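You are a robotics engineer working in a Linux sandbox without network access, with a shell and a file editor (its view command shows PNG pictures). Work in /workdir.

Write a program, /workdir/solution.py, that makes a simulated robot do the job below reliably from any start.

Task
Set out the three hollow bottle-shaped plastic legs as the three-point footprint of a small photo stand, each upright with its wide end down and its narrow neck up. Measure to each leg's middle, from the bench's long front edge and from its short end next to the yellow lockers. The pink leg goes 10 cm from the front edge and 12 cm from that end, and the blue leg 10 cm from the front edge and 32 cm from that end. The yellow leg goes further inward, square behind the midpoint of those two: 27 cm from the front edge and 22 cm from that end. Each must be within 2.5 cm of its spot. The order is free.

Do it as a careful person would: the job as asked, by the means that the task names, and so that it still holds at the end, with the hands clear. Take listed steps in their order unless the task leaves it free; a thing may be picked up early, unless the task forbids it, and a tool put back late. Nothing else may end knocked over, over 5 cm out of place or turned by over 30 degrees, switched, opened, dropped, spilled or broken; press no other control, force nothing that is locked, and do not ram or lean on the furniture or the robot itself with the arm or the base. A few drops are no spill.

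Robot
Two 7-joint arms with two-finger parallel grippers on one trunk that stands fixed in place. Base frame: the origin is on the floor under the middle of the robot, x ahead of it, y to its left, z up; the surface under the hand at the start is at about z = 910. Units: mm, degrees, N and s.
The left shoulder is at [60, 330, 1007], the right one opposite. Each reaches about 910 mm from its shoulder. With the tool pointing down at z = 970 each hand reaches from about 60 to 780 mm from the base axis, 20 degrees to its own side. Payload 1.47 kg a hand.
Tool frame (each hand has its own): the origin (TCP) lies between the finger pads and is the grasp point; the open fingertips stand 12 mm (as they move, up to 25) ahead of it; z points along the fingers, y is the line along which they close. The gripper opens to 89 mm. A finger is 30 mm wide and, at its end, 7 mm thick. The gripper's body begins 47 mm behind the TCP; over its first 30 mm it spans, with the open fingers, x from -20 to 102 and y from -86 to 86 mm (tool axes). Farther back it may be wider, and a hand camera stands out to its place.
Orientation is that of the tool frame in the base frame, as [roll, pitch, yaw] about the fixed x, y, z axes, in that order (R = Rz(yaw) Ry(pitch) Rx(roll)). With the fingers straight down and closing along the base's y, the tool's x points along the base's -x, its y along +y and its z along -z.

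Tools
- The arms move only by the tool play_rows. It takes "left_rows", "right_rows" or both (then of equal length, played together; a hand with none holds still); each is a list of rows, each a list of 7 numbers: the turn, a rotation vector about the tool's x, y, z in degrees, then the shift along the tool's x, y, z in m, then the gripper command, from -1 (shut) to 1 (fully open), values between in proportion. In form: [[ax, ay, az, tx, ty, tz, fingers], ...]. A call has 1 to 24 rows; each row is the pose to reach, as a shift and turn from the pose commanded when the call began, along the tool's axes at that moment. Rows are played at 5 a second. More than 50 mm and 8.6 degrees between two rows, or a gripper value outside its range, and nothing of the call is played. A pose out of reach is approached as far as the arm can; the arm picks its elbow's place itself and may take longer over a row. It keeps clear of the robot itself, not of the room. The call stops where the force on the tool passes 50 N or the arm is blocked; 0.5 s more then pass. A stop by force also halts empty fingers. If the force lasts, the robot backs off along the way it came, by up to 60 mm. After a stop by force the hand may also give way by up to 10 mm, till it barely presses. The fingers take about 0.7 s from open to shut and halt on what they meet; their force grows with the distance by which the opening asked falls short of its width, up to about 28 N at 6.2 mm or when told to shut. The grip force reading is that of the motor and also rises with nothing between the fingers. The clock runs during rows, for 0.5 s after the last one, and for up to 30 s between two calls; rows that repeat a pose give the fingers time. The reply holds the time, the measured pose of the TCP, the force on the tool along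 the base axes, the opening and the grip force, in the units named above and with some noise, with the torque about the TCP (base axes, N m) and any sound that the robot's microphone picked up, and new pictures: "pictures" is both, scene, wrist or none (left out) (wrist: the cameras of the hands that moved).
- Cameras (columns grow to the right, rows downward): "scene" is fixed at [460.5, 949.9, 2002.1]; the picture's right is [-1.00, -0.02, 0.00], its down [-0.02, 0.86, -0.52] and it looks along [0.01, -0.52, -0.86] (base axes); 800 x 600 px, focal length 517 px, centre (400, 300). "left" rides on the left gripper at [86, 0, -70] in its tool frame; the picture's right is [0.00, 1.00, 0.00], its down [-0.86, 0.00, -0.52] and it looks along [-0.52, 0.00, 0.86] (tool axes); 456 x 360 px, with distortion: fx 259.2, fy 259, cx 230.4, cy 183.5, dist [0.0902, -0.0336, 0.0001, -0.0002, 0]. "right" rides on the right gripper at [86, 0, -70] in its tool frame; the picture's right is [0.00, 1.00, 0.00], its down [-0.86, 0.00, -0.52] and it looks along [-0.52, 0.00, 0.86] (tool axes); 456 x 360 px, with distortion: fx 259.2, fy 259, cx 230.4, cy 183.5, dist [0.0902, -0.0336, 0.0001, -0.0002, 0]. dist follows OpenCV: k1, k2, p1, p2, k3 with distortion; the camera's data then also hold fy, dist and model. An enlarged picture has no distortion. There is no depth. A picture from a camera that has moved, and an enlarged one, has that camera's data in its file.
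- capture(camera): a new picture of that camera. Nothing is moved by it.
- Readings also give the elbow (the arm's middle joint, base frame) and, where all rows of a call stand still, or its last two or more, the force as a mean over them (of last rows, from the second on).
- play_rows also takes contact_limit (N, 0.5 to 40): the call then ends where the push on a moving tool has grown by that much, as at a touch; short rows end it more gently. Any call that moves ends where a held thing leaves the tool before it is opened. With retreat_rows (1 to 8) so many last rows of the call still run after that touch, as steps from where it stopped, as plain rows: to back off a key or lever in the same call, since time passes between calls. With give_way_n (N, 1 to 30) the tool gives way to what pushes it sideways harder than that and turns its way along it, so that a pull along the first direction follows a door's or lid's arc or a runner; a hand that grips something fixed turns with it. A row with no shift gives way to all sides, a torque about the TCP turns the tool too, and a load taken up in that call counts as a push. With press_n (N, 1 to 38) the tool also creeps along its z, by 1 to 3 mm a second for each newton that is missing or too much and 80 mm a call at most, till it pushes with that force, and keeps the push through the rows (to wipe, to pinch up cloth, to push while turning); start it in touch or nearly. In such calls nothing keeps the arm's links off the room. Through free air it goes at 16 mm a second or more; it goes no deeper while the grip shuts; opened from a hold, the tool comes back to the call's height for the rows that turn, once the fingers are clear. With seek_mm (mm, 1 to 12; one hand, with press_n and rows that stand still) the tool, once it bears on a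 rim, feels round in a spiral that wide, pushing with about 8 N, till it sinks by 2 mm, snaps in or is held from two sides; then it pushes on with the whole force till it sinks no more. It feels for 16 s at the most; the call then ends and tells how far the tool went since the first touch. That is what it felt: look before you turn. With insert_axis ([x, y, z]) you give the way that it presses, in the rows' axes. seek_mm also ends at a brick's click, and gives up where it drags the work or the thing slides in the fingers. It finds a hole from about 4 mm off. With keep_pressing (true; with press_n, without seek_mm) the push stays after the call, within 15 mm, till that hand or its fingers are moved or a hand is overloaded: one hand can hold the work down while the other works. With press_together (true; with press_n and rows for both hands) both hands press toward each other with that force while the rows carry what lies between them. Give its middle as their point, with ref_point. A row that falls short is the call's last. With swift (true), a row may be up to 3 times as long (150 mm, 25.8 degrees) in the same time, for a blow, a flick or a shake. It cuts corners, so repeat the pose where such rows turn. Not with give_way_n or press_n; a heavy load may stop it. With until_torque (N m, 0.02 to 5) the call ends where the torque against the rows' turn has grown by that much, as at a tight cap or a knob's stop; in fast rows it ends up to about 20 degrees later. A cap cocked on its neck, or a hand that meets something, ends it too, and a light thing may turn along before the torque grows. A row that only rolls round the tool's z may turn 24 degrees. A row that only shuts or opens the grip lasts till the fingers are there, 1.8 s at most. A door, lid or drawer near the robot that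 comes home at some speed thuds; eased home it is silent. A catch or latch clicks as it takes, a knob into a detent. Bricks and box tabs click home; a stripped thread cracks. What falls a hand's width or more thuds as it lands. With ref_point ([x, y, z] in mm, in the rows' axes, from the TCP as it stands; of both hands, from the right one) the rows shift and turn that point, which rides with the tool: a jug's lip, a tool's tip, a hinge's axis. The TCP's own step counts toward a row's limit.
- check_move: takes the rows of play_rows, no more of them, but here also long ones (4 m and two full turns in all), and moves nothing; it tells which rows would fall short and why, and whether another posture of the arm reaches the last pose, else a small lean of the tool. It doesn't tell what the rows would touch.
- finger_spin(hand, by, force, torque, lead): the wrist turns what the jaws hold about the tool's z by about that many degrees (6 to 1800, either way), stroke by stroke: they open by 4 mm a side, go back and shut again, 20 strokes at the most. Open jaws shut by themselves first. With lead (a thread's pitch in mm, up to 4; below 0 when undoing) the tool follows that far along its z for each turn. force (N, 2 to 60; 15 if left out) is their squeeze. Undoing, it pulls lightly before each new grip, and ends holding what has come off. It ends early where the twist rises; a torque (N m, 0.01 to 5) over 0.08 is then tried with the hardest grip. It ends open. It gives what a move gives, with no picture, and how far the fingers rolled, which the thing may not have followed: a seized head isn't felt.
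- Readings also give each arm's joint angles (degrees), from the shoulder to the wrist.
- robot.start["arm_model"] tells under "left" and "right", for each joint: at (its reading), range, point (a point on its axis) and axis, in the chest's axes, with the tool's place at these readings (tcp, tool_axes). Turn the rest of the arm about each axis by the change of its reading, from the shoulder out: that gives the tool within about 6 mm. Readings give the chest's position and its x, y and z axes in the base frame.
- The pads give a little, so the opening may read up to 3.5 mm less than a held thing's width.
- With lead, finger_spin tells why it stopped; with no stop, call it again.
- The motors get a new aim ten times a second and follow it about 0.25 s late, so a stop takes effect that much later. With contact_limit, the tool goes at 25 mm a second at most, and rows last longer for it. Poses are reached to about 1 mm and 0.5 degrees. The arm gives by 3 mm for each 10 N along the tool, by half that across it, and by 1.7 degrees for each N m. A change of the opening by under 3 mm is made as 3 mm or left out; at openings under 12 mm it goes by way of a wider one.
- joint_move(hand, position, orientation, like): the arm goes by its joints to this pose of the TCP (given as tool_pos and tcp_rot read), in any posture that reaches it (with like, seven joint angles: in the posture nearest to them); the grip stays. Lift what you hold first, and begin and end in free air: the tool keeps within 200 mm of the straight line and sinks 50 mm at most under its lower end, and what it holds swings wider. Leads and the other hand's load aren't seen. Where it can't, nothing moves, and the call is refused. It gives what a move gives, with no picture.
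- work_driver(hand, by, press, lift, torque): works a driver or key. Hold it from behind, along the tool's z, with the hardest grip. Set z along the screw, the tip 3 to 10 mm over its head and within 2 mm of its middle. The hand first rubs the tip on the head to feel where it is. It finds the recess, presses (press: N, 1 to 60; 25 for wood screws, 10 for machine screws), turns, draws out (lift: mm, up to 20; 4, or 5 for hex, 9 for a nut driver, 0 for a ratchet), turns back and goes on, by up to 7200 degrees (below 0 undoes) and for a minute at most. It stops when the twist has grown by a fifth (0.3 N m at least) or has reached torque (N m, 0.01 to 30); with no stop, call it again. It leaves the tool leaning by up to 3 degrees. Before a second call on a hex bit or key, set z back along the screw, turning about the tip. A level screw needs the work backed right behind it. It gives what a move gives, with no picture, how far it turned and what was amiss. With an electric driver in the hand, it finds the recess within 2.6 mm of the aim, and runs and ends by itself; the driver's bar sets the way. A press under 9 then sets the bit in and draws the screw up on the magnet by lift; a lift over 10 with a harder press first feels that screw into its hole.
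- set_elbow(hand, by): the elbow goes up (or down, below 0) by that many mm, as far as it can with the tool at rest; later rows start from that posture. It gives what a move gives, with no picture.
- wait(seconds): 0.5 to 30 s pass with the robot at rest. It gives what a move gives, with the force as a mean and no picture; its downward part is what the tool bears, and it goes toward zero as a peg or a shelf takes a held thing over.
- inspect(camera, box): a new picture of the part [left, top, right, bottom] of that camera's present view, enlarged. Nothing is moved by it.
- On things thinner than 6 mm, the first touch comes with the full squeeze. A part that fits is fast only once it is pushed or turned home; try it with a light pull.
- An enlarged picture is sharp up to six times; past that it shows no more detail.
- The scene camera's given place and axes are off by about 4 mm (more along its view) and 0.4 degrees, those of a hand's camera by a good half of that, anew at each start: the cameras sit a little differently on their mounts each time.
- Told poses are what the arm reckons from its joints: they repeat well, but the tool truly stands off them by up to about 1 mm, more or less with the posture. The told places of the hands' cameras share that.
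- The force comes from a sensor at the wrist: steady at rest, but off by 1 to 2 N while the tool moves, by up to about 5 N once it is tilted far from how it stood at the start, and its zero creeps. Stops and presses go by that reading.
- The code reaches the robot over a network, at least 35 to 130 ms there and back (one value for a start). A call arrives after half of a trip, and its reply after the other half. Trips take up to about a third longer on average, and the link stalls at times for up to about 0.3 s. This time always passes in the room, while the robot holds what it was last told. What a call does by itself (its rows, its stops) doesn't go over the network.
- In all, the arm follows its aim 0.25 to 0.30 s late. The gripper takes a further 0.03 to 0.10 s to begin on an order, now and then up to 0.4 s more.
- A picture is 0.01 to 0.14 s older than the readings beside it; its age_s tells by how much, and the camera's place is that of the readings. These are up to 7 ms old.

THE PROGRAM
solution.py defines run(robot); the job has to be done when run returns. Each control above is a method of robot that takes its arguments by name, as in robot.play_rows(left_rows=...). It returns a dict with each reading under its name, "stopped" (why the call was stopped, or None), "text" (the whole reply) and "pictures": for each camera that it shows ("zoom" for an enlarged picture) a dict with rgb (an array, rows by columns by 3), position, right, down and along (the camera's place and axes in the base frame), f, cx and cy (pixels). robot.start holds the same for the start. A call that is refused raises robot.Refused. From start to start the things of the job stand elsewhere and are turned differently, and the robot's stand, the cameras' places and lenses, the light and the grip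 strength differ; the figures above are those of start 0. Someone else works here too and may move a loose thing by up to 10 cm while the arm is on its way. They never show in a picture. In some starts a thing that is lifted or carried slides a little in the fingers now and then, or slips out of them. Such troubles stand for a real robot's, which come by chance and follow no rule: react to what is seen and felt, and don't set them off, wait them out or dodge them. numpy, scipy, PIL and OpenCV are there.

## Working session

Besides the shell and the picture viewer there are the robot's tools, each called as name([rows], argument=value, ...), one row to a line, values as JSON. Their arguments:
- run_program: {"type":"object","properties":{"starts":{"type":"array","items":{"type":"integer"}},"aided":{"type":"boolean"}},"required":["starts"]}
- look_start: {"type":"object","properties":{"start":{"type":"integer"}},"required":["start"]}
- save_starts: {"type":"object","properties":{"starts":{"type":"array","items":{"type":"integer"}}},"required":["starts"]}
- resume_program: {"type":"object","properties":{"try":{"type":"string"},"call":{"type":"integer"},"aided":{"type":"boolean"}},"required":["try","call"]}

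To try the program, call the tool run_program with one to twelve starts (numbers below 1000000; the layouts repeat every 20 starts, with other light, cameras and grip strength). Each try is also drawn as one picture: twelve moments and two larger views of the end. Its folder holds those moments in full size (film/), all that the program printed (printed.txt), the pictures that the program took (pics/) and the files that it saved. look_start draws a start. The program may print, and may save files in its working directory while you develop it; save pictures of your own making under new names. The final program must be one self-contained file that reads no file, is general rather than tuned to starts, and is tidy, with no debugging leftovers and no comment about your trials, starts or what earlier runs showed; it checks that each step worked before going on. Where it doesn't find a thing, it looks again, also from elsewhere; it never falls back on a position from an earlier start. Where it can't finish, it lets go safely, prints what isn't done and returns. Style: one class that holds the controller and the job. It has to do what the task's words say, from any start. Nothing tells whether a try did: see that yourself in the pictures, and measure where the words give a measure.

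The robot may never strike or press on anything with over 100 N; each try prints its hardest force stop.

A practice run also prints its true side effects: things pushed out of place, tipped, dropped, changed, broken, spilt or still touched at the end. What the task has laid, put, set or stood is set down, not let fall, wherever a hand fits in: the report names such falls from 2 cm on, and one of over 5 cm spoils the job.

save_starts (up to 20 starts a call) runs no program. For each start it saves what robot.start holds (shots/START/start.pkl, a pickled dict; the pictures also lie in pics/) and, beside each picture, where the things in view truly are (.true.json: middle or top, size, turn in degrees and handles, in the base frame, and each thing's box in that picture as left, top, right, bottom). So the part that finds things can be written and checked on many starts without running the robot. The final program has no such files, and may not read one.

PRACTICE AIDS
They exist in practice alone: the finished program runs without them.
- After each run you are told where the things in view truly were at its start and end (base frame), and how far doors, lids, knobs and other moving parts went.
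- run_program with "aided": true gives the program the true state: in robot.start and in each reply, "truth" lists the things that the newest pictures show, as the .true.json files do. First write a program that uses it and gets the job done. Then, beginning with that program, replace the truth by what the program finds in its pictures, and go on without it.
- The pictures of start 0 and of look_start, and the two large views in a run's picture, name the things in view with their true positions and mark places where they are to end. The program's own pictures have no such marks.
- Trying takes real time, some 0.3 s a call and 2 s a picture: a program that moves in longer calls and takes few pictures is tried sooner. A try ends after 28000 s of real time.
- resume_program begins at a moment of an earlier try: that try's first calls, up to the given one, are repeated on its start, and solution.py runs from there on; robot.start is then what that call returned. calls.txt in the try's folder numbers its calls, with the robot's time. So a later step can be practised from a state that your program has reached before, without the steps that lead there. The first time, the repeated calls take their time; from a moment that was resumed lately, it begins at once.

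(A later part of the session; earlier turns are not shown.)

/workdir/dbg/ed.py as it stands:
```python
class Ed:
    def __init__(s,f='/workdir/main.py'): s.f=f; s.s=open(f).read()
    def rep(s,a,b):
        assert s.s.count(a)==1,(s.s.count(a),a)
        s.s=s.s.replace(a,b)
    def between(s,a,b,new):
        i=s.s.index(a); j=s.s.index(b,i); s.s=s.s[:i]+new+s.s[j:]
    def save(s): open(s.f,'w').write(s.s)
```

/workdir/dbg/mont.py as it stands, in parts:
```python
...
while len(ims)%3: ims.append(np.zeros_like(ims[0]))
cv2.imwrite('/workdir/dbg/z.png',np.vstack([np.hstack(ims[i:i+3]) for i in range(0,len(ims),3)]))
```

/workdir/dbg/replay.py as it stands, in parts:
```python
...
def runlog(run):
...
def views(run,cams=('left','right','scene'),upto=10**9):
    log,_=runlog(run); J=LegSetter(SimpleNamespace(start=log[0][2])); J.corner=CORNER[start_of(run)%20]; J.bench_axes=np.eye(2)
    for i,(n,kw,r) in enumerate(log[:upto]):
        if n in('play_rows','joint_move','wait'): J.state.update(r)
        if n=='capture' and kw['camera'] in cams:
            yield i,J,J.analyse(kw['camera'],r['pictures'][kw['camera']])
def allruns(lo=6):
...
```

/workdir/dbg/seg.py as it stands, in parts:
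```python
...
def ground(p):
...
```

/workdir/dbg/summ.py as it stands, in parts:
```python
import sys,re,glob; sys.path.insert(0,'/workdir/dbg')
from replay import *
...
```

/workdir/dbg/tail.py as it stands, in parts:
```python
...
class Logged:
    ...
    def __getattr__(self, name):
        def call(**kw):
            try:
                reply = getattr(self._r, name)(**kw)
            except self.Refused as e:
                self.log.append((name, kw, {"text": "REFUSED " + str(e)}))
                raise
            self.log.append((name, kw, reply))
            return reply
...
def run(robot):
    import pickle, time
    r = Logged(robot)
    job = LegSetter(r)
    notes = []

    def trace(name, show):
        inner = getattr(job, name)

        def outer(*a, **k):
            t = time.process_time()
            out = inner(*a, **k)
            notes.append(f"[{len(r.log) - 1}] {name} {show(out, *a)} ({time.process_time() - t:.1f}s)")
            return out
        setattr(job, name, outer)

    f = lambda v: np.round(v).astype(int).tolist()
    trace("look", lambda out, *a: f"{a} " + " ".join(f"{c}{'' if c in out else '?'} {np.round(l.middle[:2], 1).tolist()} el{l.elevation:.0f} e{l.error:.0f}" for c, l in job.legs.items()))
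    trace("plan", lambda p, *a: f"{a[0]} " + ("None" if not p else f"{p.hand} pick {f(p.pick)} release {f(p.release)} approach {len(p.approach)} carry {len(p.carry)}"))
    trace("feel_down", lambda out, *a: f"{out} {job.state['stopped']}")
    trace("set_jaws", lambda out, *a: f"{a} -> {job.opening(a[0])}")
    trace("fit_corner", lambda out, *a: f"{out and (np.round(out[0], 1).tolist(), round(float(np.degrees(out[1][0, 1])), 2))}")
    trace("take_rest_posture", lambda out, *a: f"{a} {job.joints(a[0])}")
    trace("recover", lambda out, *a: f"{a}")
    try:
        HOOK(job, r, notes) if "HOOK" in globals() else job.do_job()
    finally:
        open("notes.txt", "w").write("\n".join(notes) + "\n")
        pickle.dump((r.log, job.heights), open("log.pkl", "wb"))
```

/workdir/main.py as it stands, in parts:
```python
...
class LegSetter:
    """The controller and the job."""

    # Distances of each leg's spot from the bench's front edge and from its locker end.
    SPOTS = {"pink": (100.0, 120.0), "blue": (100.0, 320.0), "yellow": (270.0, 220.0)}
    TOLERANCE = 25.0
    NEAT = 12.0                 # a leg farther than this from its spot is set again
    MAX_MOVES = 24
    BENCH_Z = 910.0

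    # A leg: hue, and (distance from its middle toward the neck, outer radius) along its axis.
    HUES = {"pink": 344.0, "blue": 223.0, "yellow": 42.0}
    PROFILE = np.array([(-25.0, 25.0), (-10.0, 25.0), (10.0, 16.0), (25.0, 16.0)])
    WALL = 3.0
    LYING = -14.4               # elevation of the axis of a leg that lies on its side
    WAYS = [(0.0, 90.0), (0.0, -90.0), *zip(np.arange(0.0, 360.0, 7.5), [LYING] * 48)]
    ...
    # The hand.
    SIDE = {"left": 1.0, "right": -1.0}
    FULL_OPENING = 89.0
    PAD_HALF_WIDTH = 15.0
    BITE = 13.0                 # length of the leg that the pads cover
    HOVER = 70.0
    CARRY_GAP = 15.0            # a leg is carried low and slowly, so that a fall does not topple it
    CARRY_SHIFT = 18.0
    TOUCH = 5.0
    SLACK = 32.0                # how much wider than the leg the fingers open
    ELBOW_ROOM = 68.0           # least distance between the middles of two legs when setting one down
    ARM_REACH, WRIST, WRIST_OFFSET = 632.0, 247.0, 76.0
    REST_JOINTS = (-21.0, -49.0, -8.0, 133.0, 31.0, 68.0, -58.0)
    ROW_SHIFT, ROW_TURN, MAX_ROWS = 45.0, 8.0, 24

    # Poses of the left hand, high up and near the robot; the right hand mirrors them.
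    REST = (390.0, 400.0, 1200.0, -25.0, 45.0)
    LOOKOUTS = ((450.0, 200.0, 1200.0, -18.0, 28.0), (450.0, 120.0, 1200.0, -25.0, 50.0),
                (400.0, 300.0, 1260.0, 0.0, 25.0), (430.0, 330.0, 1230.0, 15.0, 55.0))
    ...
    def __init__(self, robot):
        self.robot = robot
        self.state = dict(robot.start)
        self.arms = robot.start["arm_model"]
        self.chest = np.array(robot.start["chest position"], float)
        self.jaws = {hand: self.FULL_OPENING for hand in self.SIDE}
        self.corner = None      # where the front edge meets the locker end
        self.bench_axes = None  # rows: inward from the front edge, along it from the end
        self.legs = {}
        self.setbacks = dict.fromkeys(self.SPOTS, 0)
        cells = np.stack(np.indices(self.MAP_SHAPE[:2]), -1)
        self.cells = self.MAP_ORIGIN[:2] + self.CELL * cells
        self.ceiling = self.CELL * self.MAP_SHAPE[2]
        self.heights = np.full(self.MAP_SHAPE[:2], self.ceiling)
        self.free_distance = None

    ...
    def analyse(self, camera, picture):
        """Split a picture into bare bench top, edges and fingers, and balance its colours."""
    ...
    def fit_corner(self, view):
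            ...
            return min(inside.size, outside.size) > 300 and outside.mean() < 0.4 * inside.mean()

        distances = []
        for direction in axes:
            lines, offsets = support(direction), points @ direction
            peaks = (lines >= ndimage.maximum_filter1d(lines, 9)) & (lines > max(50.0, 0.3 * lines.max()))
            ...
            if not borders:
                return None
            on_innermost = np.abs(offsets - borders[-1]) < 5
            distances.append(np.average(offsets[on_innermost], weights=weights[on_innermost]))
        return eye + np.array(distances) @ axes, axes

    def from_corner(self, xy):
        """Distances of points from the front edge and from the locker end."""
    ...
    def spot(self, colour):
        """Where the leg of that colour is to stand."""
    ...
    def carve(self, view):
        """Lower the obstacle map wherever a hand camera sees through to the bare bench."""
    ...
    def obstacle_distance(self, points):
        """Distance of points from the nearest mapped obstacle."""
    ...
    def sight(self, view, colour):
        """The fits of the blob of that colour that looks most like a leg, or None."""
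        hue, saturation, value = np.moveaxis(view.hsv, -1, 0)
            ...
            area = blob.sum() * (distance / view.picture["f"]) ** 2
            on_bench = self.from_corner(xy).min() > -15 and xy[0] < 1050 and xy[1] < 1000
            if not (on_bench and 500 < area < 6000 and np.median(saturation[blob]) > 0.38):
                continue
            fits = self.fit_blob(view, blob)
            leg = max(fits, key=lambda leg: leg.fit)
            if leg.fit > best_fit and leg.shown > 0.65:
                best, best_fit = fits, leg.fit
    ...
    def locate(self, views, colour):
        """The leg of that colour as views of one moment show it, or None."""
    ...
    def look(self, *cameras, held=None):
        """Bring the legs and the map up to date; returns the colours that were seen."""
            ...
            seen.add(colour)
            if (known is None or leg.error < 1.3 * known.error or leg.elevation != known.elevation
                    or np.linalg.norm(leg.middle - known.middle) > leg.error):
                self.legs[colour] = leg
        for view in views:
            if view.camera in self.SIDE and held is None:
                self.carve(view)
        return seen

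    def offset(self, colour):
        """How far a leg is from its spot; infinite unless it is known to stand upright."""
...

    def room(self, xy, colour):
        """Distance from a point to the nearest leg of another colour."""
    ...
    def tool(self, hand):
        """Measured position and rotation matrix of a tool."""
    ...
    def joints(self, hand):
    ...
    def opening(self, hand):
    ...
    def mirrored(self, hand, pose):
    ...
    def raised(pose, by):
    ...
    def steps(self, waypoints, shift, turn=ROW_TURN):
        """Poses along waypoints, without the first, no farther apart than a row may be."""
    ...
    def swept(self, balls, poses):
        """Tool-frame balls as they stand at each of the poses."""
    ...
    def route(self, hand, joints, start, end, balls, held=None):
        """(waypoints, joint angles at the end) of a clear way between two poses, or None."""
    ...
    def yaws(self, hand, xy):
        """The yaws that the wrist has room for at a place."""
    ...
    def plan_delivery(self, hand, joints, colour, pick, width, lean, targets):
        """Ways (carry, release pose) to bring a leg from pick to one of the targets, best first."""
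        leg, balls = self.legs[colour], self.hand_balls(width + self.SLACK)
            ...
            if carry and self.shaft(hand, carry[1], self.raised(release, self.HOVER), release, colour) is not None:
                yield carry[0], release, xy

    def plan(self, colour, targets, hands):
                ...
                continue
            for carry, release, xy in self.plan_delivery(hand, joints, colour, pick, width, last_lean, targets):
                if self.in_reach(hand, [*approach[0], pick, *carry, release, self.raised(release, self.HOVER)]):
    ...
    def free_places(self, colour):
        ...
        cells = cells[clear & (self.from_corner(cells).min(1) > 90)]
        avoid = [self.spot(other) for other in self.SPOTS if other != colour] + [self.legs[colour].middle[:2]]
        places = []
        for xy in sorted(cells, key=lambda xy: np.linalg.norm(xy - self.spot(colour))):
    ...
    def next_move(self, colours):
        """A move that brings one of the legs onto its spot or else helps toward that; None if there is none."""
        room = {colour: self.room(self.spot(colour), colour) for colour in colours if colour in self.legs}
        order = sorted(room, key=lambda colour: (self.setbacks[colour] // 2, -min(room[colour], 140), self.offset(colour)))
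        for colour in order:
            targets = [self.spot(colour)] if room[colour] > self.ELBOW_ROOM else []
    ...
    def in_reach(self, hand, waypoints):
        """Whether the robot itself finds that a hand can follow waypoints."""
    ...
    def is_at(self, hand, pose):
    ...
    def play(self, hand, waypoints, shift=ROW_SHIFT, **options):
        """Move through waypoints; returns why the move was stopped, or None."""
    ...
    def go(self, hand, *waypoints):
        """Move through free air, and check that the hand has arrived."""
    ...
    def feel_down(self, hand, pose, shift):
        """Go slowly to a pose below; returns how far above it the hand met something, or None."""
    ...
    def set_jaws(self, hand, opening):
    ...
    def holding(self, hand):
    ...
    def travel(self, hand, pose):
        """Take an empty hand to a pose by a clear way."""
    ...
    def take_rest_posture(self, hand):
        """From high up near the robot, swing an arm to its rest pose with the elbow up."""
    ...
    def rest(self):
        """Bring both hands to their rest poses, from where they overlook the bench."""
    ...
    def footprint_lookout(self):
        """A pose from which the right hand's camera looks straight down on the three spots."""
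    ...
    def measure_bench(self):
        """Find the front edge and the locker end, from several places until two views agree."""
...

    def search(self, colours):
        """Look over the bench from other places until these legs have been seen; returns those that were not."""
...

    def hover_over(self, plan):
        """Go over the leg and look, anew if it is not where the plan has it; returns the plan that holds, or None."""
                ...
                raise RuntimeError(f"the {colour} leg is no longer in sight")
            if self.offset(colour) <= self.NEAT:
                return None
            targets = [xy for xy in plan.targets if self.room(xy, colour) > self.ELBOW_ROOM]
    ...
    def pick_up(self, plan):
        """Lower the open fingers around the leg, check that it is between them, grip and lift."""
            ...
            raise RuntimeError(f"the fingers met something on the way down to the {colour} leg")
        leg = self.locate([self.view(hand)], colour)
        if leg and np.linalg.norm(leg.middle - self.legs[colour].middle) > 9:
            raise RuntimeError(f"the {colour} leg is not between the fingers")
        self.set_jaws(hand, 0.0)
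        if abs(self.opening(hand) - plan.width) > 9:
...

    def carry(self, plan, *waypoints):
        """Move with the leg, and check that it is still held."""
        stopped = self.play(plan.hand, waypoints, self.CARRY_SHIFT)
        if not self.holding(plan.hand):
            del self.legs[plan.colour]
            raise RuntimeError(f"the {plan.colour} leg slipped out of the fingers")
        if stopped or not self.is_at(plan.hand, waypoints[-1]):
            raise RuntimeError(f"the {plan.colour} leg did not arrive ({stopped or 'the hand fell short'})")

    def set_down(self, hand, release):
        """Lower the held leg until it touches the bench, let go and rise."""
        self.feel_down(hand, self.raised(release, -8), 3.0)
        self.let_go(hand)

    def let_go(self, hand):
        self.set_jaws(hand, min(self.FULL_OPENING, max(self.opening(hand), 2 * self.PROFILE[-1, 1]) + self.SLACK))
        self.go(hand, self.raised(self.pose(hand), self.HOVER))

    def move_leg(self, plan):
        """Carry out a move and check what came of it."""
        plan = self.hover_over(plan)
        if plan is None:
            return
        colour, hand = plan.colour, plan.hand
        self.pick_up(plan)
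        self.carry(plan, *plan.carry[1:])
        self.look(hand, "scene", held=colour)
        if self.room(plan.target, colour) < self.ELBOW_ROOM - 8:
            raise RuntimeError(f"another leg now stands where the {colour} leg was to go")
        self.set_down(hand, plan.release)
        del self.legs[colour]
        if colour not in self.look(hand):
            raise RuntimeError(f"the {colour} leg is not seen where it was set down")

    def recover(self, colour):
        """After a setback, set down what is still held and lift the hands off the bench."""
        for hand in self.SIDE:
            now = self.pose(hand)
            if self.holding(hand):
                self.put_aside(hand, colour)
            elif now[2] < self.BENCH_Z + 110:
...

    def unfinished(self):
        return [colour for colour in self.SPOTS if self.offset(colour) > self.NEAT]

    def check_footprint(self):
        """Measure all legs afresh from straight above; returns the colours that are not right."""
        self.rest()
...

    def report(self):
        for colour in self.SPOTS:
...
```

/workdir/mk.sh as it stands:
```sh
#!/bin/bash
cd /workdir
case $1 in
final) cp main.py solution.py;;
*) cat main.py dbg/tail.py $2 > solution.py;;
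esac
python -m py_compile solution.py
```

```bash
cd /workdir && python dbg/summ.py 009; for s in 23 24; do echo; echo == $s; cut -c1-150 runs/009_start$s/notes.txt | grep -v take_rest; done; echo; cut -c1-150 runs/009_start22/notes.txt | sed -n 3,30p
```

```text
009_start1 [-0.3, -0.6, 0.1] ['the pink leg slipped out of the fingers.', 'the pink leg slipped out of the fingers.'] []
009_start21 [-0.3, -0.3, -0.3] ['the blue leg is not between the fingers.'] []
009_start22 [0.4, 16.1, 0.1] [] []
009_start23 [-0.4, 0.4, 0.9] ['the yellow leg slipped out of the fingers.', 'the fingers did not close on the yellow leg.'] []
009_start24 [14.9, 0.2, 0.1, 0.6] [] []
009_start25 [0.9, 6.9, 5.9] ['the blue leg is not between the fingers.', 'the blue leg slipped out of the fingers.', 'the blue leg slipped out of the fingers.'] []
009_start29 [-0.4, -0.4, -0.4] [] []
009_start30 [0.4, 0.1, 15.9] [] []

== 23
[4] fit_corner ([334.6, -294.5], -0.25) (0.0s)
[6] fit_corner ([337.4, -290.8], 0.0) (0.0s)
[10] look ('left', 'right', 'scene') pink [573.0, -52.5] el90 e12 blue [570.5, 412.1] el90 e8 yellow [487.2, 116.4] el90 e10 (0.6s)
[11] plan pink right pick [573, -52, 971, 30, 0] release [436, -173, 971, 30, 0] approach 5 carry 5 (0.1s)
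[13] look ('right',) pink [573.0, -46.6] el90 e6 blue? [570.5, 412.1] el90 e8 yellow? [487.2, 116.4] el90 e10 (0.2s)
[14] plan pink right pick [573, -47, 971, 30, 0] release [436, -173, 971, 30, 0] approach 5 carry 5 (0.1s)
[16] feel_down None None (0.0s)
[18] set_jaws ('right', 0.0) -> 31.7 (0.0s)
[22] look ('right', 'scene') pink? [573.0, -46.6] el90 e6 blue [570.5, 412.1] el90 e8 yellow [487.2, 116.4] el90 e10 (0.4s)
[23] feel_down 7.609744164815993 stopped in row 8 (right hand): the force on the tool changed by as much as was asked; the commanded pose now lies on 
[24] set_jaws ('right', np.float64(64.0)) -> 63.7 (0.0s)
[26] look ('right',) blue? [570.5, 412.1] el90 e8 yellow? [487.2, 116.4] el90 e10 pink [436.1, -171.8] el90 e6 (0.1s)
[30] look ('left', 'right', 'scene') blue [570.6, 411.9] el90 e8 yellow [487.1, 116.5] el90 e10 pink [436.1, -171.8] el90 e6 (0.6s)
[31] plan yellow right pick [484, 114, 971, 45, 15] release [603, -75, 971, 30, 15] approach 5 carry 5 (0.1s)
[33] look ('right',) blue? [570.6, 411.9] el90 e8 yellow [489.9, 118.5] el90 e5 pink? [436.1, -171.8] el90 e6 (0.1s)
[34] plan yellow right pick [487, 116, 971, 45, 15] release [603, -75, 971, 30, 15] approach 5 carry 5 (0.1s)
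[36] feel_down None None (0.0s)
[38] set_jaws ('right', 0.0) -> 31.7 (0.0s)
[42] recover ('yellow',) (0.0s)
[46] look ('left', 'right', 'scene') blue [570.7, 412.1] el90 e8 pink [436.1, -171.8] el90 e6 yellow [589.8, -39.7] el90 e13 (0.7s)
[47] plan yellow right pick [587, -42, 971, 30, 15] release [603, -75, 971, 30, 15] approach 5 carry 5 (0.1s)
[49] look ('right',) blue? [570.7, 412.1] el90 e8 pink? [436.1, -171.8] el90 e6 yellow [591.0, -33.1] el90 e6 (0.2s)
[50] plan yellow right pick [588, -35, 971, 30, 15] release [603, -75, 971, 30, 15] approach 5 carry 5 (0.1s)
[52] feel_down None None (0.0s)
[54] set_jaws ('right', 0.0) -> 0.0 (0.0s)
[55] set_jaws ('right', np.float64(64.0)) -> 64.0 (0.0s)
[57] recover ('yellow',) (0.0s)
[61] look ('left', 'right', 'scene') blue [570.6, 412.1] el90 e8 pink [436.1, -171.8] el90 e6 yellow [501.0, -72.7] el90 e11 (0.7s)
[62] plan blue left pick [571, 412, 971, -135, 0] release [437, 27, 971, -45, 0] approach 5 carry 5 (0.1s)
[64] look ('left',) blue [571.0, 412.9] el90 e6 pink? [436.1, -171.8] el90 e6 yellow? [501.0, -72.7] el90 e11 (0.1s)
[65] plan blue left pick [571, 413, 971, -135, 0] release [437, 27, 971, -45, 0] approach 5 carry 5 (0.1s)
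[67] feel_down None None (0.0s)
[69] set_jaws ('left', 0.0) -> 32.0 (0.0s)
[74] look ('left', 'scene') blue? [571.0, 412.9] el90 e6 pink? [436.1, -171.8] el90 e6 yellow? [501.0, -72.7] el90 e11 (0.4s)
[75] feel_down 8.409744164815947 stopped in row 8 (left hand): the force on the tool changed by as much as was asked; the commanded pose now lies on t
[76] set_jaws ('left', 64.0) -> 63.7 (0.0s)
[78] look ('left',) pink? [436.1, -171.8] el90 e6 yellow? [501.0, -72.7] el90 e11 blue [436.1, 26.6] el90 e6 (0.1s)
[83] look ('left', 'right', 'scene') pink [436.1, -171.8] el90 e6 yellow [501.2, -72.8] el90 e11 blue [436.1, 26.6] el90 e6 (0.7s)
[84] plan yellow right pick [501, -73, 971, 30, 0] release [606, -73, 971, 30, 0] approach 5 carry 5 (0.1s)
[86] look ('right',) pink [436.1, -171.8] el90 e6 yellow [500.4, -67.3] el90 e6 blue [440.3, 20.8] el90 e7 (0.2s)
[87] plan yellow right pick [500, -67, 971, 30, 0] release [606, -73, 971, 30, 0] approach 5 carry 5 (0.1s)
[89] feel_down None None (0.0s)
[91] set_jaws ('right', 0.0) -> 32.0 (0.0s)
[95] look ('right', 'scene') pink [436.1, -171.8] el90 e6 yellow? [500.4, -67.3] el90 e6 blue? [440.3, 20.8] el90 e7 (0.5s)
[96] feel_down 8.909744164815947 stopped in row 8 (right hand): the force on the tool changed by as much as was asked; the commanded pose now lies on 
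[97] set_jaws ('right', np.float64(64.0)) -> 63.7 (0.0s)
[99] look ('right',) pink [446.2, -165.4] el90 e10 blue [440.3, 20.8] el90 e7 yellow [606.6, -72.9] el90 e6 (0.2s)
[103] look ('left', 'right', 'scene') pink [439.4, -175.5] el90 e9 blue [440.3, 20.8] el90 e7 yellow [606.6, -72.9] el90 e6 (0.7s)
[107] look ('right', 'left', 'scene') pink [440.0, -167.5] el90 e7 blue [439.5, 24.7] el90 e7 yellow [604.7, -71.9] el90 e7 (0.7s)

== 24
[4] fit_corner ([328.3, -347.9], 0.0) (0.0s)
[6] fit_corner ([328.2, -347.9], 0.0) (0.0s)
[10] look ('left', 'right', 'scene') pink [652.8, -173.1] el90 e11 blue [577.9, 329.2] el90 e9 yellow [627.0, -269.3] el90 e10 (0.6s)
[11] plan pink right pick [649, -174, 971, 15, 15] release [425, -229, 971, 15, 15] approach 5 carry 5 (0.1s)
[13] look ('right',) pink [652.4, -174.0] el90 e6 blue? [577.9, 329.2] el90 e9 yellow? [627.0, -269.3] el90 e10 (0.2s)
[14] plan pink right pick [649, -175, 971, 15, 15] release [425, -229, 971, 15, 15] approach 5 carry 5 (0.1s)
[16] feel_down None None (0.0s)
[18] set_jaws ('right', 0.0) -> 32.0 (0.0s)
[22] look ('right', 'scene') pink? [652.4, -174.0] el90 e6 blue [577.9, 329.2] el90 e9 yellow [627.0, -269.3] el90 e10 (0.4s)
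[23] feel_down 22.93709618567459 stopped in row 3 (right hand): the force on the tool changed by as much as was asked; the commanded pose now lies on 
[24] set_jaws ('right', np.float64(64.0)) -> 64.0 (0.0s)
[26] look ('right',) blue? [577.9, 329.2] el90 e9 yellow? [627.0, -269.3] el90 e10 pink [443.3, -241.1] el90 e6 (0.1s)
[30] look ('left', 'right', 'scene') blue [577.6, 329.0] el90 e9 yellow [627.1, -269.8] el90 e10 pink [443.3, -241.1] el90 e6 (0.6s)
[31] plan pink right pick [443, -241, 971, 15, 0] release [428, -228, 971, 15, 0] approach 5 carry 5 (0.1s)
[33] look ('right',) blue? [577.6, 329.0] el90 e9 yellow? [627.1, -269.8] el90 e10 pink [443.1, -241.0] el90 e6 (0.1s)
[34] plan pink right pick [443, -241, 971, 15, 0] release [428, -228, 971, 15, 0] approach 5 carry 5 (0.1s)
[36] feel_down None None (0.0s)
[38] set_jaws ('right', 0.0) -> 31.6 (0.0s)
[42] look ('right', 'scene') blue [577.6, 329.0] el90 e9 yellow [627.1, -269.8] el90 e10 pink? [443.1, -241.0] el90 e6 (0.4s)
[43] feel_down 8.209744164815902 stopped in row 8 (right hand): the force on the tool changed by as much as was asked; the commanded pose now lies on 
[44] set_jaws ('right', np.float64(64.0)) -> 63.6 (0.0s)
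[46] look ('right',) blue? [577.6, 329.0] el90 e9 yellow? [627.1, -269.8] el90 e10 pink [427.4, -225.5] el90 e6 (0.1s)
[50] look ('left', 'right', 'scene') blue [577.7, 329.0] el90 e9 yellow [626.7, -269.4] el90 e10 pink [427.4, -225.5] el90 e6 (0.6s)
[51] plan yellow right pick [627, -269, 971, 15, 0] release [598, -128, 971, 15, 0] approach 5 carry 5 (0.1s)
[53] look ('right',) blue? [577.7, 329.0] el90 e9 yellow [626.6, -269.7] el90 e6 pink [427.4, -225.5] el90 e6 (0.1s)
[54] plan yellow right pick [627, -270, 971, 15, 0] release [598, -128, 971, 15, 0] approach 5 carry 5 (0.1s)
[56] feel_down None None (0.0s)
[58] set_jaws ('right', 0.0) -> 31.6 (0.0s)
[62] look ('right', 'scene') blue [577.7, 329.0] el90 e9 yellow? [626.6, -269.7] el90 e6 pink [427.4, -225.5] el90 e6 (0.4s)
[63] feel_down 8.109744164815993 stopped in row 8 (right hand): the force on the tool changed by as much as was asked; the commanded pose now lies on 
[64] set_jaws ('right', np.float64(64.0)) -> 63.6 (0.0s)
[66] look ('right',) blue? [577.7, 329.0] el90 e9 pink [427.4, -225.5] el90 e6 yellow [599.4, -125.6] el90 e6 (0.2s)
[70] look ('left', 'right', 'scene') blue [577.6, 329.0] el90 e9 pink [427.4, -225.5] el90 e6 yellow [599.4, -125.6] el90 e6 (0.7s)
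[71] plan blue left pick [578, 329, 971, -120, 0] release [428, -28, 971, -45, 0] approach 5 carry 5 (0.1s)
[73] look ('left',) blue [577.6, 329.8] el90 e6 pink? [427.4, -225.5] el90 e6 yellow? [599.4, -125.6] el90 e6 (0.1s)
[74] plan blue left pick [578, 330, 971, -120, 0] release [428, -28, 971, -45, 0] approach 5 carry 5 (0.1s)
[76] feel_down None None (0.0s)
[78] set_jaws ('left', 0.0) -> 32.0 (0.0s)
[82] look ('left', 'scene') blue? [577.6, 329.8] el90 e6 pink [427.4, -225.5] el90 e6 yellow [599.4, -125.6] el90 e6 (0.4s)
[83] feel_down 8.609744164815993 stopped in row 8 (left hand): the force on the tool changed by as much as was asked; the commanded pose now lies on t
[84] set_jaws ('left', 64.0) -> 63.6 (0.0s)
[86] look ('left',) pink? [427.4, -225.5] el90 e6 yellow? [599.4, -125.6] el90 e6 blue [428.0, -28.2] el90 e6 (0.1s)
[92] look ('right', 'left', 'scene') pink [426.4, -225.5] el90 e8 blue [425.7, -24.4] el90 e8 yellow [599.5, -125.7] el90 e7 (0.8s)

[4] fit_corner ([331.0, -301.3], 0.25) (0.0s)
[6] fit_corner ([330.5, -301.8], 0.25) (0.0s)
[10] look ('left', 'right', 'scene') pink [587.5, -157.7] el90 e10 blue [481.3, 383.6] el90 e8 yellow [523.8, 136.2] el90 e10 (0.7s)
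[11] plan pink right pick [587, -158, 971, 15, 0] release [430, -181, 971, 15, 0] approach 5 carry 5 (0.1s)
[13] look ('right',) pink [587.7, -159.1] el90 e6 blue? [481.3, 383.6] el90 e8 yellow? [523.8, 136.2] el90 e10 (0.1s)
[14] plan pink right pick [588, -159, 971, 15, 0] release [430, -181, 971, 15, 0] approach 5 carry 5 (0.1s)
[16] feel_down None None (0.0s)
[18] set_jaws ('right', 0.0) -> 31.6 (0.0s)
[22] look ('right', 'scene') pink? [587.7, -159.1] el90 e6 blue [481.3, 383.6] el90 e8 yellow [523.8, 136.2] el90 e10 (0.5s)
[23] feel_down 8.409744164815947 stopped in row 8 (right hand): the force on the tool changed by as much as was asked; the commanded pose now lies on 
[24] set_jaws ('right', np.float64(64.0)) -> 63.5 (0.0s)
[26] look ('right',) blue? [481.3, 383.6] el90 e8 yellow? [523.8, 136.2] el90 e10 pink [430.6, -181.9] el90 e6 (0.1s)
[30] look ('left', 'right', 'scene') blue [481.1, 383.8] el90 e8 yellow [523.7, 136.5] el90 e10 pink [430.6, -181.9] el90 e6 (0.8s)
[31] plan yellow right pick [521, 134, 971, 45, 15] release [597, -82, 971, 30, 15] approach 5 carry 5 (0.1s)
[33] look ('right',) blue? [481.1, 383.8] el90 e8 yellow [524.3, 134.6] el90 e6 pink? [430.6, -181.9] el90 e6 (0.1s)
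[34] plan yellow right pick [522, 132, 971, 45, 15] release [597, -82, 971, 30, 15] approach 5 carry 5 (0.1s)
[36] feel_down None None (0.0s)
[38] set_jaws ('right', 0.0) -> 31.6 (0.0s)
[42] look ('right', 'scene') blue [481.1, 383.8] el90 e8 yellow? [524.3, 134.6] el90 e6 pink [430.6, -181.9] el90 e6 (0.4s)
[43] feel_down 24.137096185674636 stopped in row 1 (right hand): the held thing left the tool; the commanded pose is now the measured one (0.0s)
[44] set_jaws ('right', np.float64(64.0)) -> 63.9 (0.0s)
[46] look ('right',) blue? [481.1, 383.8] el90 e8 pink? [430.6, -181.9] el90 e6 yellow [607.1, -75.8] el90 e6 (0.2s)
[50] look ('left', 'right', 'scene') blue [481.2, 383.6] el90 e8 pink [430.6, -181.9] el90 e6 yellow [607.1, -75.8] el90 e6 (0.6s)
[51] plan blue left pick [481, 384, 971, 0, 0] release [429, 19, 971, -30, 0] approach 5 carry 5 (0.1s)
[53] look ('left',) blue [481.1, 383.7] el90 e6 pink? [430.6, -181.9] el90 e6 yellow [327.2, 582.0] el-14 e24 (0.2s)
[54] plan blue left pick [481, 384, 971, 0, 0] release [429, 19, 971, -30, 0] approach 5 carry 5 (0.1s)
[56] feel_down None None (0.0s)
[58] set_jaws ('left', 0.0) -> 31.9 (0.0s)
```

```bash
cd /workdir && cat > dbg/show.py <<'E'
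import sys; sys.path.insert(0,'/workdir/dbg')
from replay import *
ims=[]
for a in sys.argv[1:]:
    run,idx=a.split(':'); log,_=runlog(run)
    for i in map(int,idx.split(',')):
        p=list(log[i][2]['pictures'].values())[0]; im=cv2.resize(p['rgb'][...,::-1].copy(),(456,360)); cv2.putText(im,f'{run[9:]}:{i}',(5,20),0,.6,(0,0,255),2); ims.append(im)
while len(ims)%3: ims.append(np.zeros_like(ims[0]))
cv2.imwrite('/workdir/dbg/z.png',np.vstack([np.hstack(ims[i:i+3]) for i in range(0,len(ims),3)]))
E
grep -n "feel_down 23" -B3 runs/009_start30/notes.txt | cut -c1-160; python dbg/show.py 009_start24:17,21,26 009_start22:41,46,53 009_start30:57,61,66
python - <<'E'
import sys; sys.path.insert(0,'/workdir/dbg')
from replay import *
for run,h,idx in (('009_start24','right',range(18,26)),('009_start22','right',range(38,46)),('009_start30','left',range(58,66))):
    log,_=runlog(run)
    for i in idx:
        n,kw,r=log[i]
        if n=='play_rows': print(run,i,r[h+'_tool_pos'],r[h+'_wrist_force'],r[h+'_opening'],r[h+'_gripper_force'],r['stopped'])
E
```

```text
29-[56] feel_down None None (0.0s)
30-[58] set_jaws ('left', 0.0) -> 32.0 (0.0s)
31-[62] look ('left', 'scene') blue? [577.0, 323.7] el90 e6 pink [379.8, -175.3] el90 e6 yellow [549.0, -74.6] el90 e6 (0.5s)
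32:[63] feel_down 23.89454839972143 stopped in row 3 (left hand): the force on the tool changed by as much as was asked; the commanded pose now lies on the row'
009_start24 18 [649.2, -175.0, 970.4] [-0.9, -0.7, 0.5] 32.0 28.4 None
009_start24 19 [648.3, -174.4, 986.8] [-0.2, -0.5, 0.1] 32.0 28.2 None
009_start24 20 [424.9, -229.8, 985.6] [-0.4, -0.1, 0.1] 31.2 0.0 None
009_start24 23 [425.7, -229.6, 985.9] [-1.1, -0.7, 0.1] 0.0 21.2 stopped in row 3 (right hand): the force on the tool changed by as much as was asked; the commanded pose now lies on the row's line, as far along as the tool got
009_start24 24 [425.4, -230.0, 985.6] [-0.1, -0.2, 0.7] 64.0 0.1 None
009_start24 25 [425.5, -230.1, 1055.8] [-0.4, -0.7, 0.1] 64.0 0.0 None
009_start22 38 [521.5, 131.9, 971.1] [0.0, 0.2, 0.2] 31.6 27.7 None
009_start22 39 [521.7, 132.0, 985.5] [0.3, 0.1, -0.2] 31.6 0.3 None
009_start22 40 [597.0, -82.2, 987.3] [0.1, 0.2, 0.0] 31.3 0.1 None
009_start22 43 [597.2, -81.8, 987.1] [0.0, 0.1, 0.0] 0.0 23.0 stopped in row 1 (right hand): the held thing left the tool; the commanded pose is now the measured one
009_start22 44 [597.0, -81.9, 987.2] [0.0, 0.1, 0.0] 63.9 0.1 None
009_start22 45 [596.9, -82.1, 1057.1] [0.3, -0.1, 0.1] 63.9 0.0 None
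009_start30 58 [566.8, 323.8, 970.4] [0.1, 0.0, 0.1] 32.0 21.6 None
009_start30 59 [567.2, 322.9, 986.7] [-0.2, 0.1, -0.3] 32.0 20.8 None
009_start30 60 [371.7, 32.4, 987.1] [0.3, 0.7, 0.0] 30.8 20.9 None
009_start30 63 [371.7, 32.1, 987.0] [-0.1, 0.3, 0.7] 30.8 20.8 stopped in row 3 (left hand): the force on the tool changed by as much as was asked; the commanded pose now lies on the row's line, as far along as the tool got
009_start30 64 [371.3, 32.8, 987.2] [0.1, 0.1, 0.2] 64.4 0.1 None
009_start30 65 [370.6, 32.5, 1056.8] [0.2, 0.2, 0.3] 64.4 0.0 None
```

View /workdir/dbg/z.png

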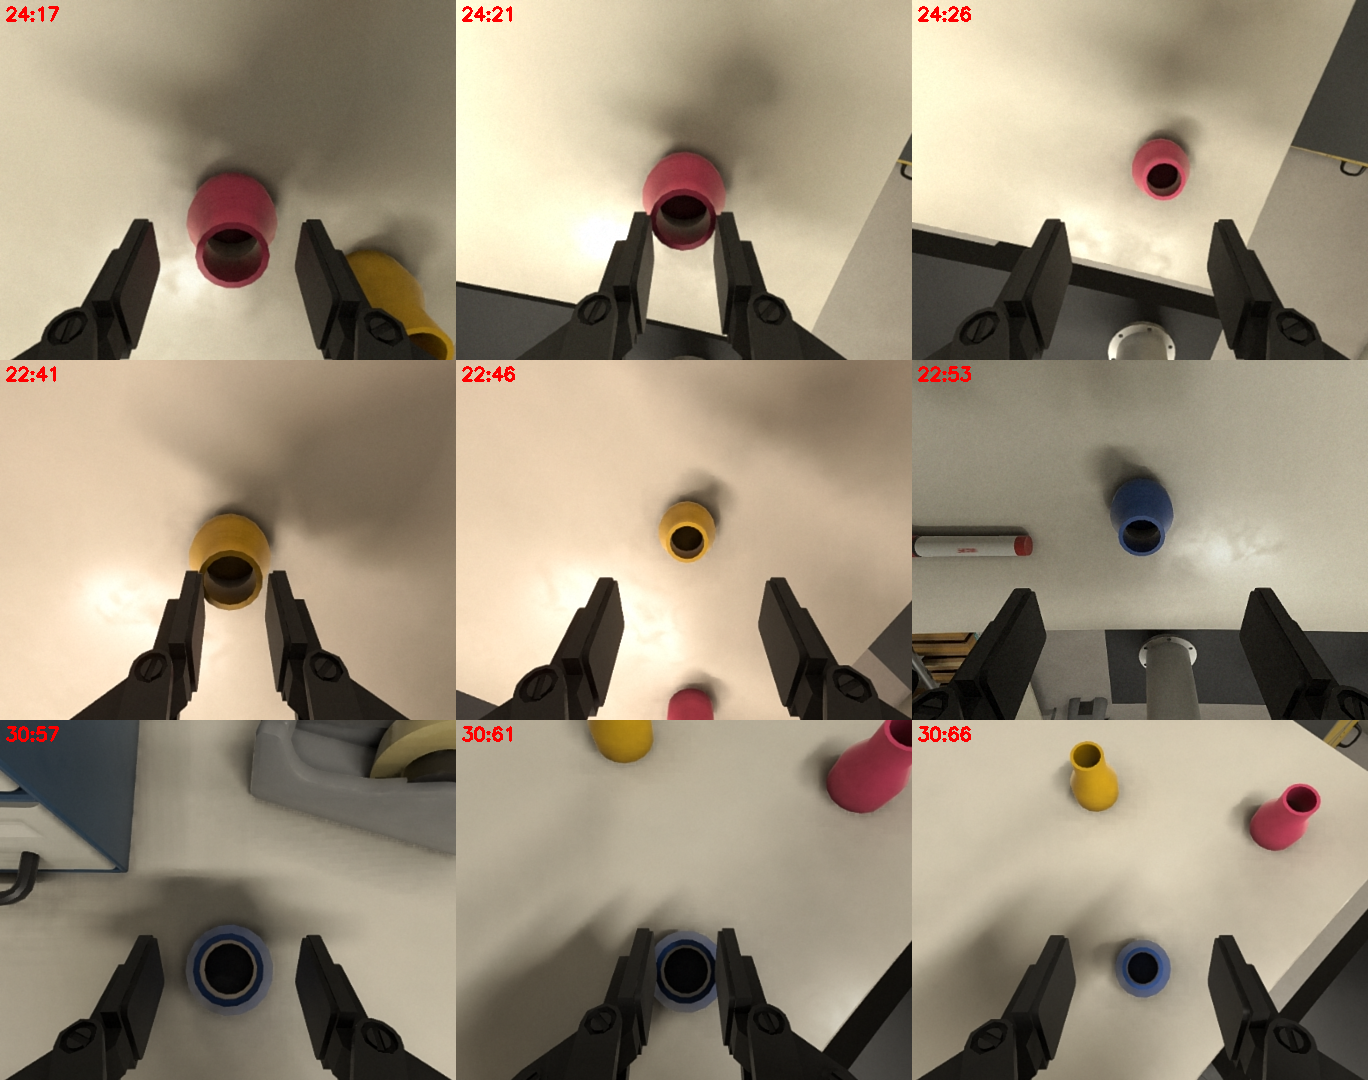

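```bash
cd /workdir && cat > dbg/fp.py <<'E'
import sys; sys.path.insert(0,'/workdir/dbg')
from replay import *
from multiprocessing import Pool
def one(run):
    out=[]; crops=[]; good=[]
    log,_=runlog(run)
    for i,J,v in views(run,upto=115):
        J.GOOD_FIT=0.55; fb=J.fit_blob; rec=[]
        def spy(view,blob):
            f=fb(view,blob); rec.append((blob,f)); return f
        J.fit_blob=spy
        held=[h for h in J.SIDE if J.opening(h)<45]
        for c in J.SPOTS:
            rec.clear(); J.sight(v,c)
            for blob,f in rec:
                l=max(f,key=lambda l:l.fit)
                if held and np.linalg.norm(l.middle[:2]-J.tool(held[0])[0][:2])<70: continue
                if l.fit>0.62 and l.shown>0.65:
                    if l.elevation!=90 or l.fit<0.76:
                        y,x=np.argwhere(blob).mean(0); s=max(40,int(np.ptp(np.argwhere(blob),axis=0).max()*1.8))
                        im=cv2.resize(cv2.getRectSubPix(v.picture['rgb'][...,::-1].copy(),(s,s),(x,y)),(130,130))
                        cv2.putText(im,f'{run[1:3]}/{run[9:]}:{i} {c[0]}',(2,12),0,.42,(0,0,255),1); cv2.putText(im,f'{l.fit:.2f} {l.elevation:.0f} s{l.shown:.2f}',(2,125),0,.42,(0,255,0),1)
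                        crops.append((l.fit,im))
                    else: good.append(l.fit)
        del J.fit_blob
    return crops,good
if __name__=='__main__':
    runs=[r for r in allruns() if any(r.startswith(p) for p in sys.argv[1:])]
    R=Pool(2).map(one,runs)
    crops=sorted([c for r in R for c in r[0]],key=lambda c:-c[0]); good=[g for r in R for g in r[1]]
    print(len(good),np.percentile(good,[0,1,5,50]),len(crops))
    ims=[c[1] for c in crops[:70]]
    while len(ims)%10: ims.append(np.zeros_like(ims[0]))
    cv2.imwrite('/workdir/dbg/z.png',np.vstack([np.hstack(ims[i:i+10]) for i in range(0,len(ims),10)]))
E
time OMP_NUM_THREADS=1 python dbg/fp.py 006 007 008 009
```

```text
1511 [0.76 0.77 0.81 0.9 ] 35
real	1m45.451s
user	2m59.765s
sys	0m2.655s
```

View /workdir/dbg/z.png

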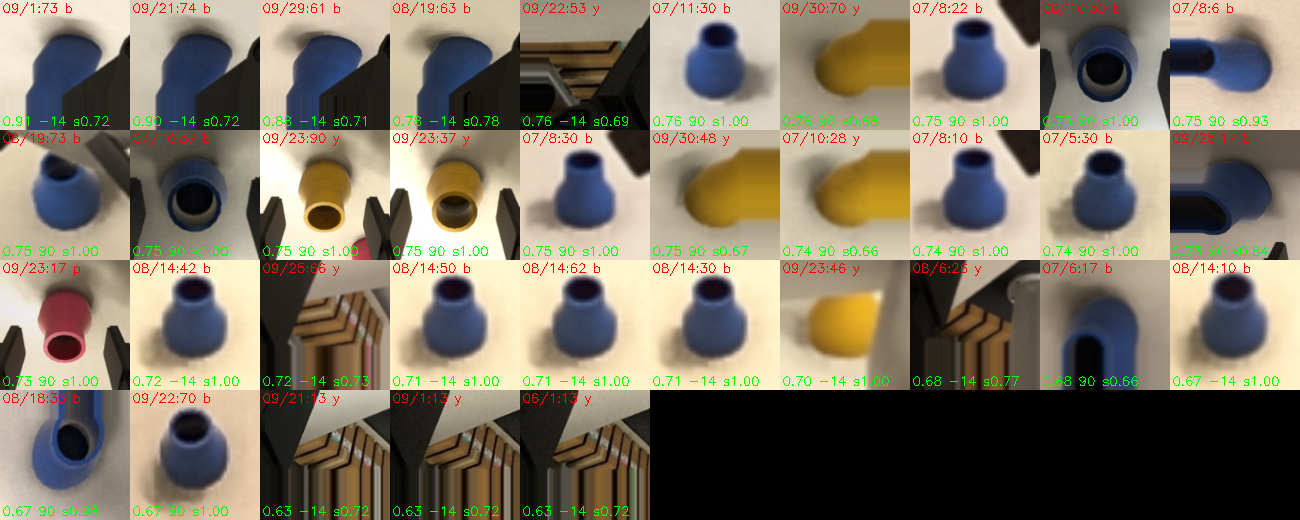

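```bash
cd /workdir && python - <<'E'
import sys; sys.path.insert(0,'dbg')
from ed import Ed
e=Ed()
# perception guards
e.rep('''            on_bench = self.from_corner(xy).min() > -15 and xy[0] < 1050 and xy[1] < 1000
            if not (on_bench and 500 < area < 6000 and np.median(saturation[blob]) > 0.38):
                continue
''','''            on_bench = (self.from_corner(view.ground[blob]).min(1) > 0).mean() > 0.25
            if not (on_bench and xy.max() < 1050 and 500 < area < 6000 and np.median(saturation[blob]) > 0.38):
                continue
''')
e.rep("if leg.fit > best_fit and leg.shown > 0.65:","if leg.fit > best_fit and leg.shown > (0.75 if leg.elevation == 90 else 0.93):")
e.rep('''            if (known is None or leg.error < 1.3 * known.error or leg.elevation != known.elevation
                    or np.linalg.norm(leg.middle - known.middle) > leg.error):
''','''            if known is None or leg.error < 1.3 * known.error or np.linalg.norm(leg.middle - known.middle) > leg.error:
''')
e.rep('''                self.legs[colour] = leg
        for view in views:
            if view.camera in self.SIDE and held is None:
                self.carve(view)
''','''                self.legs[colour] = leg
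        for view in views:
            if view.camera in self.SIDE and held is None:
                self.carve(view)
        self.free_distance = None
''')
e.rep('''    NEAT = 12.0                 # a leg farther than this from its spot is set again
''','''    NEAT = 11.0                 # a leg farther than this from its spot is set again
''')
e.rep("self.setbacks = dict.fromkeys(self.SPOTS, 0)","self.tries = dict.fromkeys(self.SPOTS, 0)")
e.rep('''        order = sorted(room, key=lambda colour: (self.setbacks[colour] // 2, -min(room[colour], 140), self.offset(colour)))
''','''        order = sorted(room, key=lambda name: (self.tries[name] // 3, -min(room[name], 140), self.offset(name)))
''')
e.rep('''    def room(self, xy, colour):''','''    def unfinished(self):
        """The colours of the legs that still need moving; each try makes the demand a little milder."""
        return [colour for colour in self.SPOTS if self.offset(colour) > self.NEAT + min(self.tries[colour], 8)]

    def room(self, xy, colour):''')
e.rep('''        avoid = [self.spot(other) for other in self.SPOTS if other != colour] + [self.legs[colour].middle[:2]]
''','''        avoid = [self.spot(other) for other in self.SPOTS if other != colour] + [self.legs[colour].middle[:2]]
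''')
e.rep('''                yield carry[0], release, xy''','''                yield SimpleNamespace(load=load, carry=carry[0], release=release, target=xy)''')
e.rep('''        """Ways (carry, release pose) to bring a leg from pick to one of the targets, best first."""''','''        """Ways to bring a leg from pick to one of the targets, best first."""''')
e.between('''            for carry, release, xy in self.plan_delivery(''','''        return None

    def free_places''','''            for delivery in self.plan_delivery(hand, joints, colour, pick, width, last_lean, targets):
                leave = self.raised(delivery.release, self.HOVER)
                if self.in_reach(hand, [*approach[0], pick, *delivery.carry, delivery.release, leave]):
                    return SimpleNamespace(colour=colour, targets=targets, hand=hand, approach=approach[0],
                                           pick=pick, width=width, **vars(delivery))
''')
e.between('''    def search(self, colours):''','''    def hover_over''','''    def search(self, thorough):
        """Look over the bench from other places: until all legs are known or, if thorough, from all of them."""
        for hand in self.SIDE:
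            for pose in self.LOOKOUTS:
                if thorough or len(self.legs) < len(self.SPOTS):
                    self.go(hand, self.mirrored(hand, pose))
                    self.look(hand, "scene")
            self.rest()

''')
e.rep("            if self.offset(colour) <= self.NEAT:\n","            if colour not in self.unfinished():\n")
e.between('''        leg = self.locate([self.view(hand)], colour)''','''        self.set_jaws(hand, 0.0)''','''        expected = dict(self.legs)
        self.look(hand, "scene")
        for other, leg in expected.items():
            if np.linalg.norm(self.legs[other].middle - leg.middle) > (9 if other == colour else 30):
                raise RuntimeError(f"the {other} leg is no longer where it was")
''')
e.between('''    def carry(self, plan, *waypoints):''','''    def report(self):''','''    def carry(self, plan, *waypoints):
        """Move with the leg in short stages, and check after each that it is still firmly held."""
        hand = plan.hand
        poses = self.steps([self.pose(hand), *waypoints], self.CARRY_SHIFT)
        for stage in np.array_split(poses, len(poses) // 8 + 1):
            stopped = self.play(hand, stage)
            if not self.holding(hand) or self.state[f"{hand}_gripper_force"] < self.FIRM_GRIP:
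                raise RuntimeError(f"the {plan.colour} leg slipped in the fingers")
            if stopped or not self.is_at(hand, stage[-1]):
                raise RuntimeError(f"the {plan.colour} leg did not arrive ({stopped or 'the hand fell short'})")

    def set_down(self, plan, z):
        """Lower the held leg until it touches the bench, which is expected at TCP height z; let go and rise."""
        hand, now = plan.hand, self.pose(plan.hand)
        del self.legs[plan.colour]
        self.feel_down(hand, self.raised(now, z - 8 - now[2]), 3.0)
        self.set_jaws(hand, plan.width + self.SLACK)
        self.go(hand, self.raised(self.pose(hand), self.HOVER))

    def move_leg(self, plan):
        """Carry out a move and check what came of it."""
        self.pick_up(plan)
        self.carry(plan, *plan.carry[1:])
        self.look(plan.hand, "scene", held=plan.colour)
        if self.room(plan.target, plan.colour) < self.ELBOW_ROOM - 8:
            raise RuntimeError(f"another leg now stands where the {plan.colour} leg was to go")
        self.set_down(plan, plan.release[2])
        if plan.colour not in self.look(plan.hand):
            raise RuntimeError(f"the {plan.colour} leg is not seen where it was set down")

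    def put_aside(self, plan):
        """Set a held leg down where it is if there is room, or else on the nearest clear place."""
        hand, colour, now = plan.hand, plan.colour, self.pose(plan.hand)
        middle = self.swept(plan.load, [now])[-1, :2]
        if self.room(middle, colour) < 55 or self.obstacle_distance(np.array([[*middle, self.BENCH_Z]]))[0] < 28:
            for xy in sorted(self.free_places(colour), key=lambda xy: np.linalg.norm(xy - middle)):
                way = self.route(hand, self.joints(hand), now, now + (*(xy - middle), 0, 0, 0), plan.load, colour)
                if way and self.in_reach(hand, way[0]):
                    self.play(hand, way[0][1:], self.CARRY_SHIFT)
                    break
        self.set_down(plan, min(plan.pick[2], plan.release[2]))

    def recover(self, plan):
        """After a setback in a move, set down what is still held and lift the hand off the bench."""
        hand, now = plan.hand, self.pose(plan.hand)
        if self.holding(hand):
            self.put_aside(plan)
        elif now[2] < plan.pick[2] + self.HOVER - 10:
            if self.jaws[hand] == 0:
                self.legs.pop(plan.colour, None)
            self.play(hand, [self.raised(now, self.HOVER)], 20.0)

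    def attempt(self, plan):
        """Go over a leg and move it; whatever happens, the hand ends empty and off the bench."""
        self.tries[plan.colour] += 1
        plan = self.hover_over(plan)
        if plan:
            try:
                self.move_leg(plan)
            except (RuntimeError, self.robot.Refused):
                self.recover(plan)
                raise

    def check_footprint(self):
        """Measure all legs afresh from straight above; returns whether they are right."""
        self.travel("right", self.footprint_lookout())
        self.legs.clear()
        self.look("right", "left", "scene")
        self.rest()
        return not self.unfinished()

    def work(self):
        """Move legs until a fresh look finds all of them on their spots, or nothing more can be done."""
        idle = 0
        for _ in range(self.MAX_MOVES):
            try:
                self.rest()
                if not self.unfinished() and self.check_footprint():
                    return
                self.look("left", "right", "scene")
                self.search(thorough=idle > 0)
                plan = self.next_move(self.unfinished())
                if plan:
                    idle = 0
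                    self.attempt(plan)
                elif self.unfinished():
                    idle += 1
                    if idle > 2:
                        break
            except (RuntimeError, self.robot.Refused) as setback:
                print(f"Setback: {setback}.")
        self.rest()
        self.check_footprint()

    def do_job(self):
        """Do the whole job and tell how it ended."""
        try:
            for hand in self.SIDE:
                self.carve(self.analyse(hand, self.robot.start["pictures"][hand]))
                self.take_rest_posture(hand)
            self.measure_bench()
            self.work()
        except (RuntimeError, self.robot.Refused) as setback:
            print(f"Stopped: {setback}.")
        self.report()

''')
e.rep('''    TOUCH = 5.0
''','''    TOUCH = 5.0
    FIRM_GRIP = 6.0
''')
e.save()
E
sed -i 's/trace("recover", lambda out, \*a: f"{a}")/trace("recover", lambda out, *a: a[0].colour)/' dbg/tail.py
sed -i "s/def call(\*\*kw):/def call(**kw):/" dbg/tail.py
cat > dbg/hook_lay.py <<'E'


def HOOK(job, r, notes):
    """Test only: lay one leg on its side, then let the program do the job."""
    for hand in job.SIDE:
        job.carve(job.analyse(hand, r.start["pictures"][hand]))
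        job.take_rest_posture(hand)
    job.measure_bench()
    job.look("left", "right", "scene")
    job.search(False)
    seed = int(abs(r.start["left_tool_pos"][0] * 10) + abs(r.start["right_tool_pos"][2] * 10))
    rng = np.random.default_rng(seed)
    colour = min(job.legs, key=lambda c: np.linalg.norm(job.legs[c].middle[:2] - (520, 50)))
    choices = job.grip_choices
    lean0, lean1 = ((45, -28), (0, -0), (45, -28))[0]
    turn = rng.uniform(-150, 150)
    job.grip_choices = lambda hand, leg: [(yaw, 45, -30, 0) for yaw in job.yaws(hand, leg.middle)]
    cost = job.pose_cost
    job.pose_cost = lambda hand, pose, balls, c: (None if cost(hand, pose, balls, c) is None else cost(hand, pose, balls, c) + (3 * abs(pose[3] - turn) if pose[4] < 0 else 0))
    plan = job.plan(colour, job.free_places(colour), job.SIDE)
    notes.append(f"LAY {colour} turn {turn:.0f}")
    for _ in range(3):
        try:
            job.attempt(plan)
            break
        except RuntimeError as e:
            print("hook:", e)
            job.rest(); job.look("left", "right", "scene"); job.search(False)
            if job.legs[colour].elevation != 90: break
            plan = job.plan(colour, job.free_places(colour), job.SIDE)
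    job.grip_choices, job.pose_cost = choices, cost
    notes.append("LAID")
    job.work()
    job.report()
E
./mk.sh dev dbg/hook_lay.py
```

```text
(no output)
```

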